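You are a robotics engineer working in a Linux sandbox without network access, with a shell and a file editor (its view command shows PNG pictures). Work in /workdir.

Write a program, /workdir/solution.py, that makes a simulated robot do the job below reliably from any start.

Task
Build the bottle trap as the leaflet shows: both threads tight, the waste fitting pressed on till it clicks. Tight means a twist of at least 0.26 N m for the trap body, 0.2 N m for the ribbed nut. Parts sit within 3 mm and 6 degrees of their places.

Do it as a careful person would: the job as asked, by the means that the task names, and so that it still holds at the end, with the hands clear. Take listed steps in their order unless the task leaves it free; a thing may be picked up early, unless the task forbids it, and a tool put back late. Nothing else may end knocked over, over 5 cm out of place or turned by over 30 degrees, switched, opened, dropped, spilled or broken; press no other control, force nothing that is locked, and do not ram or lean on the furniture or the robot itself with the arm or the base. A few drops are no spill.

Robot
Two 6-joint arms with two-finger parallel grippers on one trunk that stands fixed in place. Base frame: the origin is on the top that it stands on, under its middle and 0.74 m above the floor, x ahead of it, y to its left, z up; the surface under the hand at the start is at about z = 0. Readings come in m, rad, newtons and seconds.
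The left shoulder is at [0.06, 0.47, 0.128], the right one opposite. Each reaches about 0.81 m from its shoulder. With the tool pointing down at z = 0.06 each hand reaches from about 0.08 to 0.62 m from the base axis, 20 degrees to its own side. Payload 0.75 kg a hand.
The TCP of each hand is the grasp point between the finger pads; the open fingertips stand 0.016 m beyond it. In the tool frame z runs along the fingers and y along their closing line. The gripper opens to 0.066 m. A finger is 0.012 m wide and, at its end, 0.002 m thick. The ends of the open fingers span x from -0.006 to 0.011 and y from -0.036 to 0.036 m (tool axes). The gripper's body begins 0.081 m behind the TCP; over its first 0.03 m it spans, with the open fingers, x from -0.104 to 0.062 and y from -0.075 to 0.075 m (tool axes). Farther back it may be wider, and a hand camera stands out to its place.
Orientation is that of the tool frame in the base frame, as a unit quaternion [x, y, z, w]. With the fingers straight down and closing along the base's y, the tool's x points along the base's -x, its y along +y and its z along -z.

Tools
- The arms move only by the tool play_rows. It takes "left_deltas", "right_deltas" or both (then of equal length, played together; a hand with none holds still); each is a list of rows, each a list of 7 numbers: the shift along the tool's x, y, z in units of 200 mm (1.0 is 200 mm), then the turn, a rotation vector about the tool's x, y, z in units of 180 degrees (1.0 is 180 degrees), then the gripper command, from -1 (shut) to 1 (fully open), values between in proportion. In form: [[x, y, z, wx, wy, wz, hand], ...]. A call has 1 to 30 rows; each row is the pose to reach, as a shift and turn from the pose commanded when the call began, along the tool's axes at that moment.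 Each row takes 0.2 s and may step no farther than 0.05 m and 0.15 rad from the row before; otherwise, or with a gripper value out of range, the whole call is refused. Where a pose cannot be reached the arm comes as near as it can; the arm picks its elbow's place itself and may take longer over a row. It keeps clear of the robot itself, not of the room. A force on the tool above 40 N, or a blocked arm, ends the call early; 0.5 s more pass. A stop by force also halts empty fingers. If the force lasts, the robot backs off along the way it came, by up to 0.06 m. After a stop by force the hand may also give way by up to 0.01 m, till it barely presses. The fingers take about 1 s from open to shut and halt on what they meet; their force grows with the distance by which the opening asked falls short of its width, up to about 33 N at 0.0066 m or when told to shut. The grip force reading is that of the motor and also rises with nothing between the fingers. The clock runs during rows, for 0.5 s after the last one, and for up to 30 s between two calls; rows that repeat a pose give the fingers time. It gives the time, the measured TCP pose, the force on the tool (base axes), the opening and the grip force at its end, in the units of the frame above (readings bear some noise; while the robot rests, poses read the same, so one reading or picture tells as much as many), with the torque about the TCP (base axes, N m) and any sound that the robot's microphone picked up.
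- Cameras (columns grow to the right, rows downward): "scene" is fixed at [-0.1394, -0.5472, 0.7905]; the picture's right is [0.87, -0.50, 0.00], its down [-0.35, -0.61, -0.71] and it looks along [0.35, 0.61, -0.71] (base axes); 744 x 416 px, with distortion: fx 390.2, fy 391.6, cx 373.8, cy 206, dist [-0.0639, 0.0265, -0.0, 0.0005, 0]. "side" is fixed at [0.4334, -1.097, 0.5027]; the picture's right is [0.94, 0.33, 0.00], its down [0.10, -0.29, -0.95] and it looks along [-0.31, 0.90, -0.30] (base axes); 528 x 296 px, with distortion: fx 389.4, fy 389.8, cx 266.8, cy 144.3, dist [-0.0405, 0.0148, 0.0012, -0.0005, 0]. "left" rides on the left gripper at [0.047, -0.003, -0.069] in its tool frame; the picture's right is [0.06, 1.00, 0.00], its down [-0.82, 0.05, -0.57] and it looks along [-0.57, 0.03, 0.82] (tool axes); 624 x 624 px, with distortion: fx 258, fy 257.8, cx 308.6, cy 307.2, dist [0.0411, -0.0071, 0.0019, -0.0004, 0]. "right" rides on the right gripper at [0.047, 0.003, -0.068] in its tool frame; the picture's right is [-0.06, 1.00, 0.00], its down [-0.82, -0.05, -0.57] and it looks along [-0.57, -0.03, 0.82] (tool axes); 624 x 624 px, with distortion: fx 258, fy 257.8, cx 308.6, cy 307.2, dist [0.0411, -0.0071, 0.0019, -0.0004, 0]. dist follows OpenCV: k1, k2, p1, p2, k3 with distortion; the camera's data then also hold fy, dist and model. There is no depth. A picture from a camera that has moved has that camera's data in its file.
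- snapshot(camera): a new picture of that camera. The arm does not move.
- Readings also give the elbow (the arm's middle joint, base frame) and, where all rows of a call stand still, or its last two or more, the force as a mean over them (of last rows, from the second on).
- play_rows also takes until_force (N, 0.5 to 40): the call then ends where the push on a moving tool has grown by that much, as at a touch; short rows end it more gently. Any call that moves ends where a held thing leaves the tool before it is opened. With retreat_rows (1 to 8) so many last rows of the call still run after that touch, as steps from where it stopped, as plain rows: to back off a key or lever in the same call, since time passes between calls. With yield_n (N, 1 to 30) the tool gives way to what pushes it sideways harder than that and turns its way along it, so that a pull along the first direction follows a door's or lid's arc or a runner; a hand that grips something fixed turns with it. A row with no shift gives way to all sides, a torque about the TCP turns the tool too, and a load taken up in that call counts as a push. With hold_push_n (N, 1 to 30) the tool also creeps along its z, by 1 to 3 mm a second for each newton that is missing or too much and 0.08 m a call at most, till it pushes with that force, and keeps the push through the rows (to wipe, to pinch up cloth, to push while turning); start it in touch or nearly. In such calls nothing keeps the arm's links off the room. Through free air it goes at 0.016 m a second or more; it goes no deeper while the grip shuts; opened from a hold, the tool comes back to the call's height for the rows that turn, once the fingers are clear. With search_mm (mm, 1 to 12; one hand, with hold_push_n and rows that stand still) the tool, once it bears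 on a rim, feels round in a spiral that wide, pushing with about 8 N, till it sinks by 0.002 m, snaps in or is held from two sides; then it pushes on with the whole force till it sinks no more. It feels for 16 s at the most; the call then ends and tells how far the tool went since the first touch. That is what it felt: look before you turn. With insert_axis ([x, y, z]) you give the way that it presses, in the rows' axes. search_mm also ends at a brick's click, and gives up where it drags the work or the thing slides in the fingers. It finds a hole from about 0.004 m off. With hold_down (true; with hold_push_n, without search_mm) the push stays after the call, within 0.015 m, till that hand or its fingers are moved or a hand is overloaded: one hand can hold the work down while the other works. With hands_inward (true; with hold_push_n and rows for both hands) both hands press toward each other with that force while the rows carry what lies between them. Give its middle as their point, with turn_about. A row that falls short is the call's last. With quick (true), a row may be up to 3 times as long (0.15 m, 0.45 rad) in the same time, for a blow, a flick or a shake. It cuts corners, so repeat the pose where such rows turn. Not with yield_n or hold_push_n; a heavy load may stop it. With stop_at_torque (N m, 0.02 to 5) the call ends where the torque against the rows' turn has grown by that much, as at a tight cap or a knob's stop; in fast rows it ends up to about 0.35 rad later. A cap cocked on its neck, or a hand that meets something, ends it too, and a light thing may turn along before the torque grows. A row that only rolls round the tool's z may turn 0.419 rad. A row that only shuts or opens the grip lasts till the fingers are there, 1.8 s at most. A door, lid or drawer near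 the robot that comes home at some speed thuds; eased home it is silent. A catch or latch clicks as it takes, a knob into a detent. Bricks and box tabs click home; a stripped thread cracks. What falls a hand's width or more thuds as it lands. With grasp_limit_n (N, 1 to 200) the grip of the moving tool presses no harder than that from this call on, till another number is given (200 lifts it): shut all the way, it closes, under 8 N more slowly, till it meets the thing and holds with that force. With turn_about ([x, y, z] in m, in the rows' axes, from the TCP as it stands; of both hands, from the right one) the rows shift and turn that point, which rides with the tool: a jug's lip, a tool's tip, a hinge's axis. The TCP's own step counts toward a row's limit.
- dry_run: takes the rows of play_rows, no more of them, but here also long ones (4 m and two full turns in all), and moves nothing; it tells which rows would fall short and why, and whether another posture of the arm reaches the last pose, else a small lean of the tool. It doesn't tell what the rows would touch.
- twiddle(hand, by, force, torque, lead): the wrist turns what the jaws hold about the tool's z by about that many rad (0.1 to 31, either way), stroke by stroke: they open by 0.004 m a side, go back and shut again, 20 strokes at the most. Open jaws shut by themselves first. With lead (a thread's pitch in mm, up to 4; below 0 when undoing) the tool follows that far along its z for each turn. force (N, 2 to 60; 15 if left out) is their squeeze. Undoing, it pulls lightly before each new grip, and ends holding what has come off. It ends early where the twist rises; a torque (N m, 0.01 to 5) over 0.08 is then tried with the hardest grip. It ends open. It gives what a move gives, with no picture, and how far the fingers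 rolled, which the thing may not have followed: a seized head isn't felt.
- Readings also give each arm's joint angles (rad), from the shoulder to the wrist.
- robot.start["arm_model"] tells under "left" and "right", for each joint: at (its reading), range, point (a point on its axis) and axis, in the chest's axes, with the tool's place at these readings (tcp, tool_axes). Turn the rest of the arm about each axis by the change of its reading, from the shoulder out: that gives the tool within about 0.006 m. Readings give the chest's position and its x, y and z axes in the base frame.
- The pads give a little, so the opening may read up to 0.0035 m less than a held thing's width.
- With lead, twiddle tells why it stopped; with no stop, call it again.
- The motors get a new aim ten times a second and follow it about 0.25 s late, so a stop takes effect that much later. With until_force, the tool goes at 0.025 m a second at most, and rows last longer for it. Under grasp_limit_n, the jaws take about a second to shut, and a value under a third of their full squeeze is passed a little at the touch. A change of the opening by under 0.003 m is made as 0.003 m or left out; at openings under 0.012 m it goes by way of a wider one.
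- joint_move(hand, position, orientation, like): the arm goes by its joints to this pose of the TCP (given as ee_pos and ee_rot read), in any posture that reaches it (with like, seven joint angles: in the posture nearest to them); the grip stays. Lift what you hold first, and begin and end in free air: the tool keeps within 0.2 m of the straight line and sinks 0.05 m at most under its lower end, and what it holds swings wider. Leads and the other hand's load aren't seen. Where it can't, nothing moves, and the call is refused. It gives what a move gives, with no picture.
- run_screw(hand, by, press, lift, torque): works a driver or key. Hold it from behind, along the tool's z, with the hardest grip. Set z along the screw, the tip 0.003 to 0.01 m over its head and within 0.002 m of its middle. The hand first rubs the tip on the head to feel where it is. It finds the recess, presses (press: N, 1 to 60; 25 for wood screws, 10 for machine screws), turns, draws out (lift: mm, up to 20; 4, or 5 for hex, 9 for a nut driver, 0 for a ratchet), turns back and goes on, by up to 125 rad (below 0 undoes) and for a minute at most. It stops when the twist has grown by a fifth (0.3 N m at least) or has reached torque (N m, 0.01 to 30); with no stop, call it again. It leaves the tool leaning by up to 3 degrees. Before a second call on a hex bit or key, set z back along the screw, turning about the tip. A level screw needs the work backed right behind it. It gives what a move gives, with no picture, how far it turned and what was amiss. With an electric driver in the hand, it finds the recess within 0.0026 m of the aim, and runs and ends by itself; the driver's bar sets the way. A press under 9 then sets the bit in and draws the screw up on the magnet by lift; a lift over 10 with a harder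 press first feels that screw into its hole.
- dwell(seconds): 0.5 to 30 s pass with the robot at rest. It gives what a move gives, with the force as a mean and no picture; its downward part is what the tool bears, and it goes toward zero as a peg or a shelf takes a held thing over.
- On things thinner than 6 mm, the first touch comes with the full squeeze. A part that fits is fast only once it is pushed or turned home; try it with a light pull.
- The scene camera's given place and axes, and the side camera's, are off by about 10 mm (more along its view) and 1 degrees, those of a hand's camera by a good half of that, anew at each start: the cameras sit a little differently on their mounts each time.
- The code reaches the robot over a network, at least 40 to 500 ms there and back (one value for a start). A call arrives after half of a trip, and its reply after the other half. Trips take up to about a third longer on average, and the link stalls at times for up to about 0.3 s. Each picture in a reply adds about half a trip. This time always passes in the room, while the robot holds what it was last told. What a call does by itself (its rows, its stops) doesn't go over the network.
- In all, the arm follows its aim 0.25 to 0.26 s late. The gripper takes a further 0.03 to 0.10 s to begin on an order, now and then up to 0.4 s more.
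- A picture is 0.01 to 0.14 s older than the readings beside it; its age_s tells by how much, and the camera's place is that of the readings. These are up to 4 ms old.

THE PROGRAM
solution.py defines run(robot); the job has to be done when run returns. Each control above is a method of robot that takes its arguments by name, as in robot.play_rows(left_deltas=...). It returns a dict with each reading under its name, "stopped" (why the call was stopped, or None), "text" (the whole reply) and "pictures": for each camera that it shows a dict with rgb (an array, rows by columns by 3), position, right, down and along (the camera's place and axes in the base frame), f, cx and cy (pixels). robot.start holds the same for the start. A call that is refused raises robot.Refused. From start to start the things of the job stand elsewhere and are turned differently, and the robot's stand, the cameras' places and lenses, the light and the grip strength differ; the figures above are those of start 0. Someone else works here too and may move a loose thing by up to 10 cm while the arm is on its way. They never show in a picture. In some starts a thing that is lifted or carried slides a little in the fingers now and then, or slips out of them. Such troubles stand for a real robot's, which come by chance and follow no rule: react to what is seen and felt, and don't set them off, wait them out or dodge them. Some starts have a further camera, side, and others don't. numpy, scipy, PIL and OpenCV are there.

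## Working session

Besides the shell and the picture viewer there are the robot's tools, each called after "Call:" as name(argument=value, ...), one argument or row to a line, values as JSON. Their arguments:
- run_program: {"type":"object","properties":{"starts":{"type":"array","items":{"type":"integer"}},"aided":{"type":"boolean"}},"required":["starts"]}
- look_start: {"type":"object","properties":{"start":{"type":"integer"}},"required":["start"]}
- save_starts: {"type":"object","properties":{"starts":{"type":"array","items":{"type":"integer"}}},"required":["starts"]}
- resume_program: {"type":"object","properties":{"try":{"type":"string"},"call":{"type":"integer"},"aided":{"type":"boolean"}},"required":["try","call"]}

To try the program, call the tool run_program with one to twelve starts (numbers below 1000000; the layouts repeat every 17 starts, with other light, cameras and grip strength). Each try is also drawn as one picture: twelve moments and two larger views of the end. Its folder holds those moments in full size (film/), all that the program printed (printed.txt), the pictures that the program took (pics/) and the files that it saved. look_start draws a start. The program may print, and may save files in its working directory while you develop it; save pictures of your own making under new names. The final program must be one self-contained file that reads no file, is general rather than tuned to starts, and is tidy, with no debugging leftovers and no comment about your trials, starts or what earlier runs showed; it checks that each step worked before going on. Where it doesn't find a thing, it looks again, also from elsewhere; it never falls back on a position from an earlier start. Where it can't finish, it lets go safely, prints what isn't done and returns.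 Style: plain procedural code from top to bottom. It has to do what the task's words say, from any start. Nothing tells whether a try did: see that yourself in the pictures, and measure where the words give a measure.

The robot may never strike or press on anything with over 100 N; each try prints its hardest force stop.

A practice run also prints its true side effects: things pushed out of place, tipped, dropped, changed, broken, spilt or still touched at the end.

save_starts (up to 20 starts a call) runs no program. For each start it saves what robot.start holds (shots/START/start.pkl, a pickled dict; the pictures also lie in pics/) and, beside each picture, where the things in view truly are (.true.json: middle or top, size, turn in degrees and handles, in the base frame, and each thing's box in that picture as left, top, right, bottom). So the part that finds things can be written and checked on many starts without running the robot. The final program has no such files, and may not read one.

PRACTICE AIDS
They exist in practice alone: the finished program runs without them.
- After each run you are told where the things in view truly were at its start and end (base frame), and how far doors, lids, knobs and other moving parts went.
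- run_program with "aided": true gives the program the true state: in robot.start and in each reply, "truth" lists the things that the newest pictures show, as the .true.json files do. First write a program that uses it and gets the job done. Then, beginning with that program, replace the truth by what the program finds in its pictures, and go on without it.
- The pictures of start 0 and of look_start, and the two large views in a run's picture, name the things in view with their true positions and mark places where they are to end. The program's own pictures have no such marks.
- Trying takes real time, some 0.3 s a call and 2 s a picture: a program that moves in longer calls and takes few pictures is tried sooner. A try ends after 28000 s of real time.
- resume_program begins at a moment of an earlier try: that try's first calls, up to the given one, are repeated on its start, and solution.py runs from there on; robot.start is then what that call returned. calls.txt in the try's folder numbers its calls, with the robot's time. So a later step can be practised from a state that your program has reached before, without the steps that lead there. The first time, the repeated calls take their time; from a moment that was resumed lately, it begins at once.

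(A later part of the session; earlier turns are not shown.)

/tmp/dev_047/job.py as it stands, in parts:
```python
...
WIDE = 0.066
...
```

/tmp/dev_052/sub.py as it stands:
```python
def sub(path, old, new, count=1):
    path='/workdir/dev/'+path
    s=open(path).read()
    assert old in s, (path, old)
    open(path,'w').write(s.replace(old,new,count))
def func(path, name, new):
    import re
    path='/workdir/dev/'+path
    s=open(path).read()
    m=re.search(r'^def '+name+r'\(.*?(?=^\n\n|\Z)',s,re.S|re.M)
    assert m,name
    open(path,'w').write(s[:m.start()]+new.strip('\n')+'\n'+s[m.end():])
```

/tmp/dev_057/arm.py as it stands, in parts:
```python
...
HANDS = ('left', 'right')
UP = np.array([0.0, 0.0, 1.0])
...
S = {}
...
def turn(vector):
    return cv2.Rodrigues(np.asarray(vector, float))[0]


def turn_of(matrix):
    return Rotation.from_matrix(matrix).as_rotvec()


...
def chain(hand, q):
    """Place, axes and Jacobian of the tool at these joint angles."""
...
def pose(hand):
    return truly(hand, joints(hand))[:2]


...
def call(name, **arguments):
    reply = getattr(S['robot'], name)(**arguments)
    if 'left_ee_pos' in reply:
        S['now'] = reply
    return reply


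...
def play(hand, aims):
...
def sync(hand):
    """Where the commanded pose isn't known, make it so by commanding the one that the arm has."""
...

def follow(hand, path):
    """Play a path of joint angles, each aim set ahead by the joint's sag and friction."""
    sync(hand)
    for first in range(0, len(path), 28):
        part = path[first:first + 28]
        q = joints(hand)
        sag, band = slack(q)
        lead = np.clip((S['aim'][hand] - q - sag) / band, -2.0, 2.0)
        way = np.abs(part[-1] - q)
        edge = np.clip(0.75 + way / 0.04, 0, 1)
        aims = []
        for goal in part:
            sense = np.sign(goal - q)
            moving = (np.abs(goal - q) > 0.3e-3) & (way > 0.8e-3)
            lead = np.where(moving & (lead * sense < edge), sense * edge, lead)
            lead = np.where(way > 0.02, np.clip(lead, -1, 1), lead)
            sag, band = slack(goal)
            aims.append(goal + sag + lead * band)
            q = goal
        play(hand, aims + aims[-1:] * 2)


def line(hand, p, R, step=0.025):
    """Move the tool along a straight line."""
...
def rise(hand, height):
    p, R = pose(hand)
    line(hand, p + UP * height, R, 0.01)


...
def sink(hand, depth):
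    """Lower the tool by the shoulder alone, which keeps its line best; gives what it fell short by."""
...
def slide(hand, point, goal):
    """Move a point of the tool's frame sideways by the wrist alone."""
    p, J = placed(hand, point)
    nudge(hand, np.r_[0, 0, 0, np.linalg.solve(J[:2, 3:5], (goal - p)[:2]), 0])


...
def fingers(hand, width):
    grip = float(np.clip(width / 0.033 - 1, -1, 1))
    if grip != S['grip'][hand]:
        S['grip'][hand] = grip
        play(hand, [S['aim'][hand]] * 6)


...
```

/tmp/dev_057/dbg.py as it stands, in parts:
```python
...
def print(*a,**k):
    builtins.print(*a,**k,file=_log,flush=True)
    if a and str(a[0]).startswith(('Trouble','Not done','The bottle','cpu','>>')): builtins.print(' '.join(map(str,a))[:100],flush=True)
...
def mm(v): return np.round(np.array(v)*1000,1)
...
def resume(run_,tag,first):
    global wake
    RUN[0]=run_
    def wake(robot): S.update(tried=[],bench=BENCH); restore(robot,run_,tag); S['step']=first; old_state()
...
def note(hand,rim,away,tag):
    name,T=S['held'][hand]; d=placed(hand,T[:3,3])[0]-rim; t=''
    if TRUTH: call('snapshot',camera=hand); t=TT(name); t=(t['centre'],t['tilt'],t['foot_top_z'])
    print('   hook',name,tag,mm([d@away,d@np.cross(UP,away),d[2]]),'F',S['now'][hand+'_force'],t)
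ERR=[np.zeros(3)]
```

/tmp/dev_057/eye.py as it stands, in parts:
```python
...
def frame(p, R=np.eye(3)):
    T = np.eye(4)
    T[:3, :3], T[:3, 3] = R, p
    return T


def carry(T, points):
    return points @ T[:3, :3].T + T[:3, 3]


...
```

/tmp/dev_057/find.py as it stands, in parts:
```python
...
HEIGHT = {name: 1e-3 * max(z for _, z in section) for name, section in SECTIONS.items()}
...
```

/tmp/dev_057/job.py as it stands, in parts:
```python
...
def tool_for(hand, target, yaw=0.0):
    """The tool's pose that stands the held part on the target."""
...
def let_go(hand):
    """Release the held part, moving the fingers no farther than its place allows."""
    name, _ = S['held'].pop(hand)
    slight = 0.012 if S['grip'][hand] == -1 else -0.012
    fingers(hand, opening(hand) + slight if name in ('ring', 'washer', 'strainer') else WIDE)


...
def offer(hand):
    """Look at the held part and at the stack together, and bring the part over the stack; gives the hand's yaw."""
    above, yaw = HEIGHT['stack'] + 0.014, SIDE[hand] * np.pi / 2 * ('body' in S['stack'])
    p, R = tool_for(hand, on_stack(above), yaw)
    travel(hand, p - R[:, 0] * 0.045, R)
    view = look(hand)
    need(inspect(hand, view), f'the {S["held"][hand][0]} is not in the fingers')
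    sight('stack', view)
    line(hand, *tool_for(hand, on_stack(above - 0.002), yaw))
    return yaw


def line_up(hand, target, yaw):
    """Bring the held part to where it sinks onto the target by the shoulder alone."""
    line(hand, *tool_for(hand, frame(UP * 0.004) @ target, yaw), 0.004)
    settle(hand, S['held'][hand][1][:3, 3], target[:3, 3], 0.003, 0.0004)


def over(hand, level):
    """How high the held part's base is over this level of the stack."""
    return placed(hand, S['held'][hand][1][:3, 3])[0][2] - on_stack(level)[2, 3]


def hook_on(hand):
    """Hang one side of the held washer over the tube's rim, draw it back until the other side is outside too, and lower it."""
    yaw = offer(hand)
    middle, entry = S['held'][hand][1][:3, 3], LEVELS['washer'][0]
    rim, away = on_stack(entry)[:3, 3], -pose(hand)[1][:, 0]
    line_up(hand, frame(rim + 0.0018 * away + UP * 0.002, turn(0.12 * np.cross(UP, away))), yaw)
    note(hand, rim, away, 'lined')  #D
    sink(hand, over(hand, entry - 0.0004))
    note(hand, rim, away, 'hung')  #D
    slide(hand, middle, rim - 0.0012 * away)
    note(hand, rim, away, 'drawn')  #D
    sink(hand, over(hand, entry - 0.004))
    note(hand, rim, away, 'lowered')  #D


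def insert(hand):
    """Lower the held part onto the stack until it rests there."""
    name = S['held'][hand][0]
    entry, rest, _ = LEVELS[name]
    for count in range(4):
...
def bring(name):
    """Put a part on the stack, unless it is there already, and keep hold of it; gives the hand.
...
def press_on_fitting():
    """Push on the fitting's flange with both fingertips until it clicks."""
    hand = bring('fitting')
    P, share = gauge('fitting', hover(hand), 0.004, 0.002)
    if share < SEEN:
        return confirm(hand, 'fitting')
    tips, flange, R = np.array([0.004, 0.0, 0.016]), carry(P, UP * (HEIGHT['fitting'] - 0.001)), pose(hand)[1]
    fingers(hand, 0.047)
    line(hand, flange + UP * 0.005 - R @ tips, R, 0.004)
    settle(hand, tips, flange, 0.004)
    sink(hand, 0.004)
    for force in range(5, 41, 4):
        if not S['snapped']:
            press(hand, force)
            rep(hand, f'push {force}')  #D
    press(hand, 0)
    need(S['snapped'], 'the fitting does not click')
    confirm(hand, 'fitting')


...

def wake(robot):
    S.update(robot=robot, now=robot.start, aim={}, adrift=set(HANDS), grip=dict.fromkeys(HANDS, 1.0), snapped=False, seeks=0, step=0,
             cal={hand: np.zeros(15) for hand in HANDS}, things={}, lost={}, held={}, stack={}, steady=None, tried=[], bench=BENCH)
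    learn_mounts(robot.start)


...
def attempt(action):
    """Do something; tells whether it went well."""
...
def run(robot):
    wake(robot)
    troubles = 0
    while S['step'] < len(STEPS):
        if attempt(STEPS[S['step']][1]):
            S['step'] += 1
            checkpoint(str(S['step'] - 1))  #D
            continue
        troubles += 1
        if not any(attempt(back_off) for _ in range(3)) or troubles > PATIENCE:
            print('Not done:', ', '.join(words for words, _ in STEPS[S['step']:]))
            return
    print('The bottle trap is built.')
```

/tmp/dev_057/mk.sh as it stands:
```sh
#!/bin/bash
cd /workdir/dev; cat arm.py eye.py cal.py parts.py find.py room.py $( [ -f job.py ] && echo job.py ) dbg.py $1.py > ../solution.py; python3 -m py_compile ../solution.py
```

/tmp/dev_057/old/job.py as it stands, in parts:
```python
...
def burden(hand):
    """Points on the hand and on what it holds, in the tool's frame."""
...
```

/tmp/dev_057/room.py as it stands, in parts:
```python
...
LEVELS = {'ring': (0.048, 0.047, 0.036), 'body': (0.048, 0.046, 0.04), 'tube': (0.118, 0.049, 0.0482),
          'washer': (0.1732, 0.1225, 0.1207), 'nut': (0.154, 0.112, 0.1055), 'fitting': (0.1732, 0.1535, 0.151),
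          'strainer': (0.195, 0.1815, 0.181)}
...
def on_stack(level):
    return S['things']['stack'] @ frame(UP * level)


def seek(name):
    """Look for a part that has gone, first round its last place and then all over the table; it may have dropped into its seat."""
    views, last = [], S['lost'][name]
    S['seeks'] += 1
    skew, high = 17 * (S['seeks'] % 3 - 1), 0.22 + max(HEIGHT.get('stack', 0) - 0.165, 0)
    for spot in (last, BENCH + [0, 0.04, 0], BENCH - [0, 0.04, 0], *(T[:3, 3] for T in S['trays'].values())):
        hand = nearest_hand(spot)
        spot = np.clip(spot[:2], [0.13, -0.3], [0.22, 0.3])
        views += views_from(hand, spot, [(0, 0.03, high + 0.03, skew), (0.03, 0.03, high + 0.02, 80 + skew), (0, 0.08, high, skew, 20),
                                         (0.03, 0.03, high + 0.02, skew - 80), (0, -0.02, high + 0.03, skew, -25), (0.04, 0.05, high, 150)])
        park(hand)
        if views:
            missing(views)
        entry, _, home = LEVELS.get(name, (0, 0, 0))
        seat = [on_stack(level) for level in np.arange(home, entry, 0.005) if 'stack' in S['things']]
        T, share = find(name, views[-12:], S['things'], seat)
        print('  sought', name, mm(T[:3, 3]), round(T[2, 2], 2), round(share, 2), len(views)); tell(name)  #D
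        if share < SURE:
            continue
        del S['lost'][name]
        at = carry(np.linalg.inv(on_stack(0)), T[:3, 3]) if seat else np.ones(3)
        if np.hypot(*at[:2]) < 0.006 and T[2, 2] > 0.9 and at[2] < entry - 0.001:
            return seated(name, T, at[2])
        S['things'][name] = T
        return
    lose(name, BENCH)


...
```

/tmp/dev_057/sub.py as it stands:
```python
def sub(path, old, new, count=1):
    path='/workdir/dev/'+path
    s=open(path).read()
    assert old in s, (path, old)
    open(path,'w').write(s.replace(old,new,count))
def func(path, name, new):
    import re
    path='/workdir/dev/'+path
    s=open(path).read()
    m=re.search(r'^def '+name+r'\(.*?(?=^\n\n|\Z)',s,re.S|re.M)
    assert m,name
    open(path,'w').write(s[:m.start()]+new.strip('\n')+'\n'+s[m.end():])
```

```bash
cd /workdir/runs; for r in 057_start*; do echo == $r; grep -E "held washer|hook washer|gauge washer|TRUTH washer|sought washer" $r/log.txt | cut -c1-190; done
```

```text
== 057_start100
   held washer [ 3.2  0.1 19.4] tilt [0.6 0.2] moved [-0.   0.1  0.2] w 0.0269 0.67
   held washer [ 3.1  0.2 19.5] tilt [ 1.3 -0.3] moved [-0.1  0.   0.1] w 0.0269 0.71
   hook washer lined [ 2.  -0.2  5.3] F [1.7, 0.7, -1.2] ([0.16, 0.001, 0.182], 8, [0.175, 0.188])
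   hook washer hung [ 2.2 -0.2  0.5] F [-3.7, -13.6, -7.5] ([0.16, 0.001, 0.177], 8, [0.171, 0.184])
   hook washer drawn [-1.3 -0.8  1.7] F [-3.7, -13.0, -8.9] ([0.156, 0.001, 0.178], 9, [0.171, 0.185])
   hook washer lowered [-0.1  0.2 -2.6] F [0.8, 3.3, 5.1] ([0.158, 0.002, 0.174], 9, [0.167, 0.181])
   gauge washer [165.7  -0.1 114.9] moved [ 0.1 -0.1 -5.7] 0.68 True
   TRUTH washer [0.157, 0.0, 0.124] yaw 150.0 tilt 0 [0.121, 0.127] 
== 057_start101
   held washer [ 3.5  0.  17.8] tilt [-0.2  0.9] moved [ 0.   0.  -0.7] w 0.0239 0.68
   held washer [ 3.5  0.1 18. ] tilt [0.1 0.8] moved [-0.1  0.1  0.1] w 0.0239 0.74
   hook washer lined [ 2.2 -0.4  5. ] F [5.3, 13.5, 4.6] ([0.163, 0.002, 0.181], 8, [0.175, 0.187])
   hook washer hung [2.1 0.2 0.3] F [1.7, 4.4, 0.8] ([0.163, 0.003, 0.176], 8, [0.17, 0.182])
   hook washer drawn [-1.2  0.   0.8] F [2.6, 7.2, 2.4] ([0.16, 0.003, 0.177], 9, [0.171, 0.183])
   hook washer lowered [-0.9 -0.  -0.3] F [4.2, 9.4, 14.0] ([0.16, 0.003, 0.176], 9, [0.169, 0.182])
   gauge washer [162.7   1.8 119.8] moved [-0.7  0.1 -0.5] 0.68 True
   TRUTH washer [0.159, 0.003, 0.124] yaw 170.0 tilt 0 [0.121, 0.127] 
== 057_start102
   held washer [ 3.5  0.2 19.4] tilt [ 1.1 -0.2] moved [0.  0.2 0.3] w 0.0266 0.71
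   held washer [ 3.2  0.2 19.8] tilt [ 2.3 -0.7] moved [-0.3  0.1  0.4] w 0.0266 0.72
   hook washer lined [ 1.6 -0.5  4.9] F [-3.9, -12.4, -8.7] ([0.169, -0.003, 0.182], 7, [0.176, 0.187])
   hook washer hung [ 1.8  0.1 -0.3] F [-1.6, -3.8, -4.7] ([0.169, -0.003, 0.177], 7, [0.171, 0.182])
   hook washer drawn [-0.7 -0.4  0.6] F [-0.2, -2.5, -2.6] ([0.166, -0.002, 0.178], 8, [0.172, 0.183])
   hook washer lowered [ 0.3  0.6 -2.9] F [-2.3, -7.1, -3.7] ([0.168, -0.002, 0.174], 7, [0.168, 0.179])
   gauge washer [170.1  -2.1 116.4] moved [ 0.1 -0.2 -4. ] 0.69 True
   TRUTH washer [0.168, -0.003, 0.124] yaw 171.0 tilt 0 [0.121, 0.127] 
== 057_start103
   held washer [ 3.   0.1 19.2] tilt [1.3 0.3] moved [-0.4  0.1  0.4] w 0.0267 0.71
   held washer [ 3.1  0.1 18.4] tilt [1.7 0.4] moved [ 0.1  0.  -0.8] w 0.0267 0.66
   hook washer lined [ 1.9 -0.6  5.9] F [0.1, -1.6, -2.6] ([0.169, 0.0, 0.182], 9, [0.175, 0.188])
   hook washer hung [ 1.8  0.5 -1.2] F [-1.4, -4.6, -3.1] ([0.169, 0.001, 0.174], 9, [0.168, 0.181])
   hook washer drawn [-0.1  0.5 -0.6] F [-2.4, -8.6, -6.8] ([0.167, 0.001, 0.175], 9, [0.169, 0.182])
   hook washer lowered [ 0.3  0.4 -1.8] F [5.1, 16.2, 12.4] ([0.167, 0.001, 0.174], 9, [0.167, 0.18])
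   gauge washer [163.9  -2.2 119.7] moved [ 0.3 -0.2 -0.7] 0.68 True
   TRUTH washer [0.167, -0.001, 0.124] yaw 167.0 tilt 0 [0.121, 0.127] 
== 057_start104
   held washer [ 3.3  0.1 16.9] tilt [1.  0.4] moved [-0.2  0.1 -1. ] w 0.0239 0.58
   held washer [ 3.2  0.1 17.4] tilt [1.7 0.5] moved [-0.1  0.   0.5] w 0.0241 0.6
   hook washer lined [ 1.9 -0.1  5.3] F [2.6, 7.3, 1.8] ([0.159, -0.001, 0.181], 9, [0.174, 0.187])
   hook washer hung [2.  0.4 0.3] F [-0.2, 3.9, 0.0] ([0.159, -0.001, 0.176], 9, [0.17, 0.182])
   hook washer drawn [-1.  -0.4  1. ] F [2.9, 11.0, 4.1] ([0.156, -0.001, 0.176], 10, [0.17, 0.183])
   hook washer lowered [-0.9  0.2  0.5] F [-2.7, -9.5, -1.3] ([0.156, 0.0, 0.176], 10, [0.169, 0.183])
   gauge washer [164.1  -3.1 118.6] moved [ 0.2 -0.1 -2. ] 0.71 True
   TRUTH washer [0.157, -0.002, 0.124] yaw 172.0 tilt 0 [0.121, 0.127] 
== 057_start105
   held washer [ 3.3  0.  18.3] tilt [-0.3  1.4] moved [-0.2  0.  -0.4] w 0.0242 0.72
   held washer [ 3.4 -0.1 17.6] tilt [0.1 2.1] moved [ 0.1 -0.1 -0.8] w 0.0244 0.69
   hook washer lined [ 1.6 -0.5  4.7] F [-1.3, -6.6, -6.2] ([0.169, 0.0, 0.18], 8, [0.174, 0.187])
   hook washer hung [ 1.8 -0.1  0.5] F [-0.3, -6.0, -3.4] ([0.169, 0.001, 0.176], 9, [0.169, 0.182])
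   hook washer drawn [-1.7 -0.3  1.1] F [-1.5, -6.5, -5.7] ([0.166, 0.001, 0.177], 9, [0.17, 0.183])
   hook washer lowered [-0.8 -0.2  0.1] F [1.8, 7.5, 11.9] ([0.167, 0.002, 0.174], 7, [0.168, 0.179])
   gauge washer [163.2   1.1 119.3] moved [ 0.3 -0.1 -1.4] 0.68 True
   TRUTH washer [0.168, 0.0, 0.124] yaw 167.0 tilt 0 [0.121, 0.127] 
== 057_start106
   held washer [ 3.9  0.5 17.7] tilt [0.2 0.2] moved [ 0.1  0.5 -0.8] w 0.0252 0.66
   held washer [ 3.7  0.6 18.9] tilt [0.2 0.2] moved [-0.1  0.   1.2] w 0.0254 0.7
   hook washer lined [ 2.  -0.1  5.1] F [-2.6, -7.7, -6.6] ([0.167, 0.0, 0.181], 8, [0.175, 0.188])
   hook washer hung [1.9 0.4 0.5] F [0.5, 3.2, 0.6] ([0.167, 0.0, 0.177], 8, [0.17, 0.183])
   hook washer drawn [-0.6  0.6  1. ] F [-0.4, -4.1, -3.2] ([0.165, 0.001, 0.177], 8, [0.17, 0.184])
   hook washer lowered [ 0.2  1.9 -0.1] F [0.0, -0.7, 5.1] ([0.166, 0.002, 0.176], 8, [0.169, 0.182])
   gauge washer [165.    1.5 117.2] moved [ 0.3  0.1 -2.9] 0.5 False
   TRUTH washer [0.166, 0.002, 0.171] yaw -141.0 tilt 21 [0.161, 0.18] 
   gauge washer [164.4   1.1 120.1] moved [-0.1 -0.1  0.1] 0.54 False
   TRUTH washer [0.166, 0.002, 0.171] yaw -141.0 tilt 21 [0.161, 0.18] 
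   gauge washer [165.    1.7 118.6] moved [ 0.1  0.1 -1.3] 0.57 False
   TRUTH washer [0.166, 0.002, 0.171] yaw -141.0 tilt 21 [0.161, 0.18] 
  sought washer [165.1   1.7 167. ] 0.93 0.82 5
   TRUTH washer [0.166, 0.002, 0.171] yaw -141.0 tilt 21 [0.161, 0.18] 
== 057_start107
   held washer [ 3.3  0.1 18.5] tilt [1.  0.8] moved [-0.5  0.1  0.4] w 0.0252 0.72
   held washer [ 3.4  0.2 18.2] tilt [1.8 0.8] moved [ 0.   0.1 -0.3] w 0.0252 0.66
   hook washer lined [ 1.6 -0.5  5.4] F [2.4, 9.2, 2.6] ([0.168, 0.004, 0.182], 9, [0.175, 0.189])
   hook washer hung [ 1.8 -0.6 -0.2] F [0.8, 5.2, 0.5] ([0.168, 0.004, 0.176], 9, [0.169, 0.183])
   hook washer drawn [-0.3  0.5  0.2] F [1.0, 1.5, -1.4] ([0.166, 0.006, 0.177], 9, [0.169, 0.184])
   hook washer lowered [-0.1  1.4 -1.5] F [4.0, 11.3, 9.8] ([0.166, 0.006, 0.175], 9, [0.167, 0.182])
   gauge washer [165.5   4.3 116.3] moved [-0.1 -0.2 -4.8] 0.69 True
   TRUTH washer [0.166, 0.005, 0.124] yaw -151.0 tilt 0 [0.121, 0.127] 
== 057_start108
   held washer [ 3.6 -0.  18.1] tilt [0.3 0.5] moved [ 0.3 -0.  -0.1] w 0.0247 0.74
   held washer [ 3.5  0.  18.4] tilt [0.2 0.3] moved [-0.1  0.   0.2] w 0.0248 0.77
   hook washer lined [1.6 0.7 5. ] F [-4.3, 12.4, -7.1] ([0.173, 0.001, 0.182], 7, [0.175, 0.188])
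   hook washer hung [ 1.9 -0.8 -1.4] F [0.5, -0.3, -1.7] ([0.174, 0.0, 0.175], 7, [0.169, 0.181])
   hook washer drawn [-1.5  0.8  0.3] F [-3.9, 13.9, -8.7] ([0.17, 0.001, 0.177], 8, [0.17, 0.183])
   hook washer lowered [ 0.  -0.1 -1.1] F [4.7, -17.1, 13.1] ([0.172, 0.0, 0.175], 8, [0.168, 0.181])
   gauge washer [167.9  -0.4 113.6] moved [-0.  -0.1 -6.3] 0.53 False
   TRUTH washer [0.171, 0.0, 0.17] yaw -105.0 tilt 16 [0.162, 0.179] 
   gauge washer [167.9  -0.1 113.3] moved [ 0.1  0.  -6.5] 0.59 False
   TRUTH washer [0.171, 0.0, 0.17] yaw -105.0 tilt 16 [0.162, 0.179] 
   gauge washer [167.2  -0.3 116.8] moved [-0.3  0.1 -2.9] 0.6 False
   TRUTH washer [0.171, 0.0, 0.17] yaw -105.0 tilt 16 [0.162, 0.179] 
  sought washer [166.    0.4 166.5] 0.97 0.78 5
   TRUTH washer [0.171, 0.0, 0.17] yaw -105.0 tilt 16 [0.162, 0.179] 
== 057_start97
   held washer [ 3.2 -0.1 17.9] tilt [0.8 0.4] moved [ 0.4 -0.1 -0.1] w 0.0252 0.68
   held washer [ 3.2 -0.  18.3] tilt [1.1 0.5] moved [-0.   0.   0.3] w 0.0255 0.65
   hook washer lined [ 1.5 -0.3  5.3] F [-2.7, -9.1, -6.2] ([0.17, 0.001, 0.181], 7, [0.176, 0.187])
   hook washer hung [ 2.4  0.4 -0.4] F [-0.8, -1.7, -2.3] ([0.171, 0.002, 0.176], 7, [0.17, 0.181])
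   hook washer drawn [-0.6 -0.4  0.6] F [-2.0, -7.9, -5.0] ([0.167, 0.002, 0.177], 8, [0.171, 0.182])
   hook washer lowered [-0.4  0.9 -1.5] F [-4.3, -11.7, -2.7] ([0.168, 0.003, 0.175], 8, [0.169, 0.18])
   gauge washer [164.9  -2.1 120. ] moved [-0.1 -0.   0.2] 0.7 True
   TRUTH washer [0.167, 0.002, 0.124] yaw 174.0 tilt 0 [0.121, 0.127] 
== 057_start98
   held washer [ 3.6  0.  18.6] tilt [-5.1 -0.3] moved [ 0.2  0.  -0. ] w 0.0247 0.73
   held washer [ 3.9 -0.1 18.4] tilt [-5.7 -0.2] moved [ 0.3 -0.1 -0.2] w 0.0248 0.69
   hook washer lined [2.4 0.4 4.8] F [1.8, -13.7, 0.5] ([0.158, -0.001, 0.181], 8, [0.175, 0.188])
   hook washer hung [ 1.5 -0.4 -0.6] F [0.1, 0.7, -2.7] ([0.158, -0.002, 0.176], 8, [0.169, 0.182])
   hook washer drawn [-1.4  1.   0. ] F [-1.8, 10.1, -6.7] ([0.155, -0.001, 0.176], 9, [0.169, 0.183])
   hook washer lowered [ 0.  -0.5 -1.7] F [0.8, -3.1, 4.4] ([0.156, -0.002, 0.174], 8, [0.168, 0.181])
   gauge washer [165.8  -1.9 120.5] moved [-0.1  0.3 -0.6] 0.71 True
   TRUTH washer [0.156, -0.001, 0.124] yaw 136.0 tilt 0 [0.121, 0.127] 
== 057_start99
   held washer [ 3.7 -0.1 18.4] tilt [-0.1  0.6] moved [ 0.3 -0.1  0.5] w 0.0248 0.68
   held washer [ 3.3 -0.1 18.8] tilt [1.  0.6] moved [-0.4  0.   0.4] w 0.0252 0.68
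   hook washer lined [ 1.7 -0.2  5.1] F [2.2, 8.0, 2.4] ([0.164, 0.004, 0.182], 9, [0.175, 0.188])
   hook washer hung [ 2.2  0.5 -0.2] F [2.7, 9.6, 4.4] ([0.165, 0.005, 0.177], 9, [0.17, 0.183])
   hook washer drawn [-1.1  0.   0.5] F [-0.5, -1.4, -1.9] ([0.161, 0.005, 0.177], 10, [0.17, 0.184])
   hook washer lowered [ 0.3  0.6 -2.1] F [-5.8, -15.4, -5.4] ([0.163, 0.005, 0.174], 10, [0.167, 0.181])
   gauge washer [163.9   0.5 115.4] moved [ 0.1 -0.1 -4.7] 0.7 True
   TRUTH washer [0.162, 0.004, 0.124] yaw 161.0 tilt 0 [0.121, 0.127] 
```

```bash
cd /workdir/runs; grep -B12 -A8 "steps farther" 057_start107/log.txt | cut -c1-220; grep -l "steps farther" 0*/log.txt; for r in 057_start*; do echo == $r; grep -A1 "^Trouble" $r/log.txt | cut -c1-160; done
```

```text
   TRUTH cup [0.16, 0.003, 0.024] yaw -123.0 tilt 0 [0.0, 0.048] 
Trouble: the ring is not home
      at <lambda> > drop_in > confirm call 193
  sought ring [162.2  -1.9  40.9] 0.77 0.76 5
   TRUTH ring [0.166, -0.003, 0.043] yaw 5.0 tilt 34 [0.019, 0.068] 
   grip left ring yaw -36 z [-0.565  0.195 -0.801] pitch 20 cost 58.8 stack
   grip right ring yaw -39 z [-0.394  0.495 -0.774] pitch 0 cost 29.2 None
   sight ring [163.7  -2.6  41.1] moved [ 1.4 -0.7  0.2] tilt [ 21.5 -27.9] 0.68
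   sight ring [162.8   1.1  41.4] moved [-0.9  3.7  0.3] tilt [ 20.6 -27.9] 0.74
#239 467s shut right p [159.3  11.9  72. ] z [-22.6  28.3] q5 -0.03 F [1.3, 1.1, -0.4] T [-0.11, 0.0, 0.12] w 0.0023 g 32.1
   held ring [  4.2 -26.8  17.6] tilt [1.9 0.7] moved [0.7 0.1 0.7] w 0.0023 0.64
   place ring [245.  60.   0.] 0 cost -22.3
Trouble: row 3 steps farther than a row can; nothing moved
      at <lambda> > drop_in > bring > make_ready > shift > set_down > travel > line > follow > play > call > call > call > _answer call 246
   place ring [  85. -100.    0.] -160 cost -7.3
   held ring [  4.1 -26.6  17.2] tilt [1.1 1.2] moved [-0.1  0.1 -0.4] w 0.0023 0.75
   grip left ring yaw -2 z [-0.  0. -1.] pitch 0 cost 9.1 None
   grip left ring yaw -2 z [-0.  0. -1.] pitch 0 cost 9.1 None
   sight ring [  85.2 -101.2    0.4] moved [0.4 0.9 0.4] tilt [0. 0.] 0.81
   sight ring [  85.3 -101.3    0.5] moved [ 0.1 -0.1  0.2] tilt [0. 0.] 0.77
#279 545s shut left p [ 111.4 -104.6   18.6] z [ 0.4 -0.1] q5 0.02 F [-1.8, 16.2, -0.1] T [-0.36, 0.05, 0.0] w 0.0034 g 32.3
048_start36/log.txt
049_start36/log.txt
052_start92/log.txt
057_start107/log.txt
== 057_start100
== 057_start101
Trouble: the fitting is not where it was
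      at press_on_fitting > bring > grasp > sight > need call 583
== 057_start102
== 057_start103
Trouble: the body is not where it was
      at screw_on_body > bring > grasp > sight > need call 229
== 057_start104
Trouble: the body is not where it was
      at screw_on_body > bring > grasp > sight > need call 221
== 057_start105
== 057_start106
Trouble: the washer is not home
      at <lambda> > drop_in > confirm call 427
--
Trouble: the nut does not go on
      at screw_on_nut > bring > insert call 574
--
Trouble: the nut does not go on
      at screw_on_nut > bring > insert call 705
== 057_start107
Trouble: the ring is not home
      at <lambda> > drop_in > confirm call 193
--
Trouble: row 3 steps farther than a row can; nothing moved
      at <lambda> > drop_in > bring > make_ready > shift > set_down > travel > line > follow > play > call > call > call > _answer call 246
== 057_start108
Trouble: the right arm was stopped: stopped in row 9 (right hand): the held thing left the tool; the commanded pose is now the measured one
      at screw_on_body > rise > line > follow > play call 306
--
Trouble: the washer is not home
      at <lambda> > drop_in > confirm call 591
--
Trouble: the fitting is not where it was
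      at press_on_fitting > bring > grasp > sight > need call 780
== 057_start97
Trouble: the nut is not where it was
      at screw_on_nut > bring > grasp > sight > need call 493
== 057_start98
Trouble: the nut is not where it was
      at screw_on_nut > bring > grasp > sight > need call 485
== 057_start99
Trouble: the nut is not where it was
      at screw_on_nut > bring > grasp > sight > need call 428
```

```bash
cd /workdir/runs; for r in 048_start36 049_start36 052_start92; do echo == $r; grep -B4 -A3 "steps farther" $r/log.txt | cut -c1-200|head -30; done; sed -n 238,250p 057_start107/calls.txt | cut -c1-300; ls 057_start107
```

```text
== 048_start36
   dry [ 115.7 -266.1   21.6] right hand would fall short: row 30 (r (row 30: the arm would meet the robot's body; short by 0.019 m and 0.017 rad; no clear posture reaches the last pose fro
   dry [ 115.7 -266.1   21.6] right hand would fall short: row 30 (r (row 30: the arm would meet the robot's body; short by 0.02 m and 0.017 rad; no clear posture reaches the last pose from
   dry [ 115.7 -266.1   21.6] right hand would fall short: row 30 (r (row 30: the arm would meet the robot's body; short by 0.021 m and 0.017 rad; no clear posture reaches the last pose fro
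   place washer [165. 180.   4.] 120 cost 4.2
Trouble: row 2 steps farther than a row can; nothing moved
      at back_off > set_down > travel > line > follow > play > call > call > call > _answer call 505
   held washer [ 0.8 -3.5 18.2] tilt [54.5 -0.4] moved [-0.2 -3.6  3.7] w 0.0 0.11
   route right 4 lack [ 0.  33.4  0.   0.   0.   4.6  0.   0. ] [ 200. -450.  300.] height 77.1
== 049_start36
   sight washer [165.5   3.  165.9] moved [-0.2  0.5 -0.4] tilt [ 3.1 30.8] 0.7
   sight washer [165.9   3.  166. ] moved [ 0.4 -0.   0.1] tilt [ 3.2 30.7] 0.68
#501 792s shut right p [166.7   8.9 182.3] z [-0.6 -2.1] q5 -0.13 F [3.8, 14.7, 6.6] T [-0.32, -0.02, 0.01] w 0.0386 g 2.7
   place washer [125. 140.   4.] 0 cost -3.7
Trouble: row 3 steps farther than a row can; nothing moved
      at <lambda> > drop_in > bring > make_ready > shift > set_down > travel > line > follow > play > call > call > call > _answer call 506
   place washer [125. 140.   4.] 0 cost -4.0
   grip left washer yaw -21 z [ 0.  0. -1.] pitch 0 cost 5.3 None
== 052_start92
   sight washer [198.6 -42.   -1.4] moved [-0.2  0.   0.8] tilt [0. 0.] 0.84
   doubt stack 0.13
Trouble: something beside the washer has been moved
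      at <lambda> > drop_in > bring > make_ready > shift > grasp > need call 1190
Trouble: row 1 steps farther than a row can; nothing moved
      at back_off > park > travel > swing > follow > play > call > call > call > _answer call 1191
Trouble: row 1 steps farther than a row can; nothing moved
      at back_off > park > travel > swing > follow > play > call > call > call > _answer call 1192
Trouble: row 1 steps farther than a row can; nothing moved
      at back_off > park > travel > swing > follow > play > call > call > call > _answer call 1193
Not done: the washer, the ribbed nut, the waste fitting, the strainer, the last check
cpu 131
238 464.4 s play_rows
239 466.7 s play_rows
240 468.8 s play_rows
241 470.7 s dwell
242 471.1 s snapshot
243 475.0 s dry_run
244 475.7 s dry_run
245 477.2 s play_rows
246 480.5 s play_rows
247 483.5 s joint_move
248 483.9 s dry_run
249 484.5 s dry_run
250 490.4 s play_rows
calls.txt
film
film.png
log.pkl
log.txt
pics
printed.txt
solution.py
state_0.pkl
state_1.pkl
state_2.pkl
state_3.pkl
state_4.pkl
state_5.pkl
state_6.pkl
state_7.pkl
state_8.pkl
state_9.pkl
```

```bash
cd /workdir/dev; cat > /tmp/ed1.py <<'EOF'
from sub import *
sub('arm.py','''def follow(hand, path):''','''def stride(hand, a, b):
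    """How much of a row's limit the step between two postures takes."""
    (p, R, _), (q, Q, _) = chain(hand, a), chain(hand, b)
    return max(np.linalg.norm(q - p) / 0.042, np.linalg.norm(turn_of(R.T @ Q)) / 0.14)


def follow(hand, path):''')
sub('arm.py','''        aims = []
        for goal in part:''','''        aims = [S['aim'][hand]]
        for goal in part:''')
sub('arm.py','''            aims.append(goal + sag + lead * band)
            q = goal
        play(hand, aims + aims[-1:] * 2)
''','''            aim, q = goal + sag + lead * band, goal
            aims += list(np.linspace(aims[-1], aim, int(stride(hand, aims[-1], aim)) + 2)[1:])
        for row in range(1, len(aims), 28):
            play(hand, aims[row:row + 28] + [aims[row:row + 28][-1]] * 2)
''')
sub('room.py',"T[2, 2] > 0.9 and at[2] < entry - 0.001","T[2, 2] > 0.98 and at[2] < entry - 0.001")
sub('job.py',"above, yaw = HEIGHT['stack'] + 0.014,","above, yaw = HEIGHT['stack'] + 0.02,")
sub('job.py',"line(hand, *tool_for(hand, on_stack(above - 0.002), yaw))","line(hand, *tool_for(hand, on_stack(above - 0.002), yaw), 0.012)")
func('job.py','hook_on','''
def hook_on(hand):
    """Hang one side of the held washer over the tube's rim, draw it back until the other side is outside too, and level it."""
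    yaw = offer(hand)
    middle, entry = S['held'][hand][1][:3, 3], LEVELS['washer'][0]
    rim, away = on_stack(entry)[:3, 3], -pose(hand)[1][:, 0]
    line_up(hand, frame(rim + 0.0018 * away + UP * 0.002, turn(0.12 * np.cross(UP, away))), yaw)
    note(hand, rim, away, 'lined')  #D
    sink(hand, over(hand, entry - 0.0004))
    note(hand, rim, away, 'hung')  #D
    slide(hand, middle, rim - 0.0012 * away)
    note(hand, rim, away, 'drawn')  #D
    sink(hand, over(hand, entry - 0.004))
    note(hand, rim, away, 'lowered')  #D
    line(hand, *tool_for(hand, frame(rim - 0.0008 * away + UP * over(hand, entry)), yaw), 0.0008)
    note(hand, rim, away, 'level')  #D
    sink(hand, over(hand, entry - 0.004))
    note(hand, rim, away, 'down')  #D
''')
EOF
PYTHONPATH=. python3 /tmp/ed1.py
cat > e3.py <<'EOF'

resume('057_start106','4',5)
STEPS=STEPS[:6]
PATIENCE=4
_hook=hook_on; _offer=offer
def offer(hand):
    y=_offer(hand); S['things']['stack'][:3,3]+=ERR[0]; return y
def hook_on(hand):
    while True:
        k=S['k']=S.get('k',-1)+1
        a=k*np.pi/2+(k>4)*np.pi/4; size=0 if k in(0,) or k>8 else 0.001
        ERR[0]=size*np.array([np.cos(a),np.sin(a),0])
        print('TRIAL',k,mm(ERR[0]))
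        _hook(hand)
        if k>8: return
        rise(hand,0.022)
EOF
./mk.sh e3; grep CHECKPOINT ../runs/057_start106/log.txt
```

```text
CHECKPOINT 0 call 107 sim 213 23:09:00
CHECKPOINT 1 call 136 sim 267 23:09:51
CHECKPOINT 2 call 181 sim 340 23:11:02
CHECKPOINT 3 call 314 sim 567 23:16:37
CHECKPOINT 4 call 358 sim 640 23:17:39
CHECKPOINT 5 call 462 sim 840 23:21:48
CHECKPOINT 6 call 892 sim 1653 23:48:35
CHECKPOINT 7 call 950 sim 1746 23:52:13
CHECKPOINT 8 call 990 sim 1811 23:55:15
CHECKPOINT 9 call 1004 sim 1840 23:55:36
```

Call:
resume_program(
  try="057_start106",
  call=358,
  aided=true,
)

```text
start 106: the program ran to its end; ended at 904 s after 150 calls; force stops 0; side effects: none; picture: runs/058_start106/film.png
truly, at the start (base frame, m): sediment cup middle [0.113, -0.007, 0.024], turned -108.0 degrees; sealing ring middle [0.082, 0.202, 0.014], turned -81.0 degrees; dip tube middle [0.249, 0.252, 0.067], turned 18.0 degrees; rubber washer middle [0.084, -0.189, 0.015], turned -98.0 degrees; waste strainer middle [0.235, -0.31, 0.021], turned -53.0 degrees; trap body middle [0.172, 0.243, 0.043], turned -81.0 degrees; ribbed nut middle [0.237, -0.196, 0.017], turned 81.0 degrees; waste fitting middle [0.159, -0.194, 0.027], turned -29.0 degrees; trap leaflet middle [0.462, 0.017, 0.133], turned -98.0 degrees; trap parts tray middle [0.152, 0.212, 0.009], turned -81.0 degrees; waste parts tray middle [0.147, -0.243, 0.007], turned -98.0 degrees
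truly, at the end (base frame, m): sediment cup middle [0.165, 0.0, 0.024], turned -120.0 degrees; sealing ring middle [0.164, 0.0, 0.038], turned 50.0 degrees; dip tube middle [0.165, 0.0, 0.111], turned 79.0 degrees; rubber washer middle [0.164, 0.0, 0.124], turned -117.0 degrees; waste strainer middle [0.235, -0.31, 0.021], turned -53.0 degrees; trap body middle [0.167, -0.013, 0.079], turned -79.0 degrees; ribbed nut middle [0.237, -0.196, 0.017], turned 81.0 degrees; waste fitting middle [0.159, -0.194, 0.027], turned -29.0 degrees; waste parts tray middle [0.147, -0.243, 0.007], turned -98.0 degrees; trap parts tray middle [0.152, 0.212, 0.009], turned -81.0 degrees
Trouble: the washer is not in the fingers
The bottle trap is built.
cpu 8
```

```bash
cd /workdir/runs; grep -E "TRIAL|held washer|hook washer|gauge washer|TRUTH washer|sought washer|Trouble|  at " 058_start106/log.txt | cut -c1-190
```

```text
   held washer [ 3.8  0.5 18.6] tilt [-0.3  0.7] moved [ 0.   0.5 -0.3] w 0.0254 0.73
TRIAL 0 [0. 0. 0.]
   held washer [ 3.6  0.6 19. ] tilt [0.3 0.4] moved [-0.1  0.   0.4] w 0.0257 0.72
   hook washer lined [ 2.  -0.5  4.7] F [-2.9, -11.5, -8.2] ([0.167, -0.001, 0.181], 7, [0.175, 0.187])
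   hook washer hung [ 2.   0.1 -0. ] F [-0.4, 0.8, -1.1] ([0.167, 0.0, 0.176], 7, [0.17, 0.183])
   hook washer drawn [-0.8 -0.1  0.8] F [-3.0, -11.5, -6.4] ([0.164, 0.0, 0.177], 8, [0.17, 0.184])
   hook washer lowered [-0.5  0.5 -1.7] F [0.7, -1.2, 2.3] ([0.164, 0.001, 0.174], 8, [0.168, 0.181])
   hook washer level [-0.8  0.2 -1.9] F [5.3, 23.5, 7.2] ([0.164, 0.0, 0.174], 1, [0.171, 0.177])
   hook washer down [-0.9 -0.1 -2.8] F [-1.0, -7.1, -3.6] ([0.164, 0.001, 0.173], 1, [0.17, 0.176])
TRIAL 1 [0. 1. 0.]
   held washer [ 3.5  0.5 20. ] tilt [0.6 0.1] moved [-0.1 -0.   1. ] w 0.0266 0.74
   hook washer lined [ 2.  -0.1  4.4] F [-2.3, -7.3, -5.2] ([0.166, 0.0, 0.181], 7, [0.175, 0.188])
   hook washer hung [ 2.5  0.4 -0.8] F [-1.3, -5.7, -4.9] ([0.167, 0.001, 0.176], 7, [0.169, 0.182])
   hook washer drawn [ 0.3  0.5 -0. ] F [2.7, 6.1, 0.9] ([0.164, 0.002, 0.176], 8, [0.17, 0.183])
   hook washer lowered [ 1.5  1.2 -1.5] F [0.1, -1.3, 2.2] ([0.166, 0.002, 0.175], 7, [0.169, 0.181])
   hook washer level [-0.2 -0.1 -1.4] F [4.3, 18.9, 4.3] ([0.163, 0.001, 0.175], 1, [0.172, 0.178])
   hook washer down [ 0.4  1.  -1.7] F [0.1, -3.1, 1.4] ([0.164, 0.002, 0.175], 1, [0.171, 0.179])
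TRIAL 2 [-1.  0.  0.]
   held washer [ 3.5  0.4 19.4] tilt [ 2.  -0.1] moved [-0.  -0.1 -0.6] w 0.0269 0.69
   hook washer lined [ 1.6 -0.2  5.9] F [-2.2, -11.8, -8.3] ([0.166, 0.0, 0.182], 8, [0.175, 0.189])
   hook washer hung [ 1.7  0.7 -0.7] F [3.8, 12.3, 4.9] ([0.166, 0.001, 0.175], 8, [0.168, 0.182])
   hook washer drawn [-1.2  0.1 -0.4] F [-0.7, -3.6, -4.4] ([0.163, 0.001, 0.175], 9, [0.168, 0.183])
   hook washer lowered [ 0.2  1.4 -1.7] F [0.3, -1.6, 1.5] ([0.164, 0.002, 0.174], 9, [0.167, 0.181])
   hook washer level [-0.8 -0.1 -1.3] F [6.2, 22.0, 5.7] ([0.162, 0.001, 0.174], 1, [0.171, 0.178])
   hook washer down [-0.8  0.7 -3.1] F [1.9, 7.9, 3.5] ([0.164, 0.0, 0.124], 0, [0.121, 0.127])
TRIAL 3 [-0. -1.  0.]
   held washer [ 0.5  0.5 18.4] tilt [ 2.1 -0.2] moved [-3.  0. -1.] w 0.0324 0.0
Trouble: the washer is not in the fingers
      at <lambda> > drop_in > bring > hook_on > hook_on > offer > offer > need call 470
   held washer [ 0.4  0.5 18.5] tilt [ 1.7 -0.1] moved [-3.1  0.  -0.9] w 0.0324 0.0
  sought washer [164.    0.8 120.4] 1.0 0.78 5
   TRUTH washer [0.164, 0.0, 0.124] yaw -117.0 tilt 0 [0.121, 0.127] 
```

```bash
cd /workdir/dev; cat ../runs/05[2-7]*/log.txt | grep "^   !" | sed -E 's/^   ! [0-9]+ //; s/[-0-9.]+/N/g' | cut -c1-170 | sort | uniq -c | sort -rn | head -30
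cat > /tmp/ed2.py <<'EOF'
from sub import *
sub('job.py','''    hand = bring('fitting')
''','''    S['snapped'] &= 'fitting' in S['stack']
    hand = bring('fitting')
''')
sub('job.py','''def wake(robot):''','''def let_down(hand):
    """The last resort: lower what the hand holds, where it is, until it touches, and let go."""
    sync(hand)
    if hand not in S['held']:
        return fingers(hand, WIDE)
    p, R = pose(hand)
    step = -R[2] * carry(frame(p, R), burden(hand, WIDE))[:, 2].min() / 30
    call('play_rows', until_force=15, **{hand + '_deltas': [[*(k * step / 0.2), 0, 0, 0, S['grip'][hand]] for k in range(1, 31)]})
    let_go(hand)


def wake(robot):''')
sub('job.py','''        if not any(attempt(back_off) for _ in range(3)) or troubles > PATIENCE:
''','''        if not any(attempt(back_off) for _ in range(3)) or troubles > PATIENCE:
            for hand in HANDS:
                attempt(lambda: let_down(hand))
''')
EOF
PYTHONPATH=. python3 /tmp/ed2.py; ./mk.sh e0
```

```text
     19 play_rows heard: snap
      6 play_rows stopped in row N (right hand): the held thing left the tool; the commanded pose is now the measured one
      6 play_rows heard: thud stopped in row N (right hand): the held thing left the tool; the commanded pose is now the measured one
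      5 play_rows stopped in row N (right hand): the force on the tool passed its limit at N N (the readings are from after the stop); the commanded pose is now the measured one
      3 play_rows stopped in row N (left hand): the held thing left the tool; the commanded pose is now the measured one
      1 play_rows stopped in row N (left hand): the force on the tool passed its limit at N N (the readings are from after the stop); the commanded pose is now the measured one
      1 play_rows heard: thud, thud, thud
      1 play_rows heard: thud, thud stopped in row N (right hand): the held thing left the tool; the commanded pose is now the measured one
```

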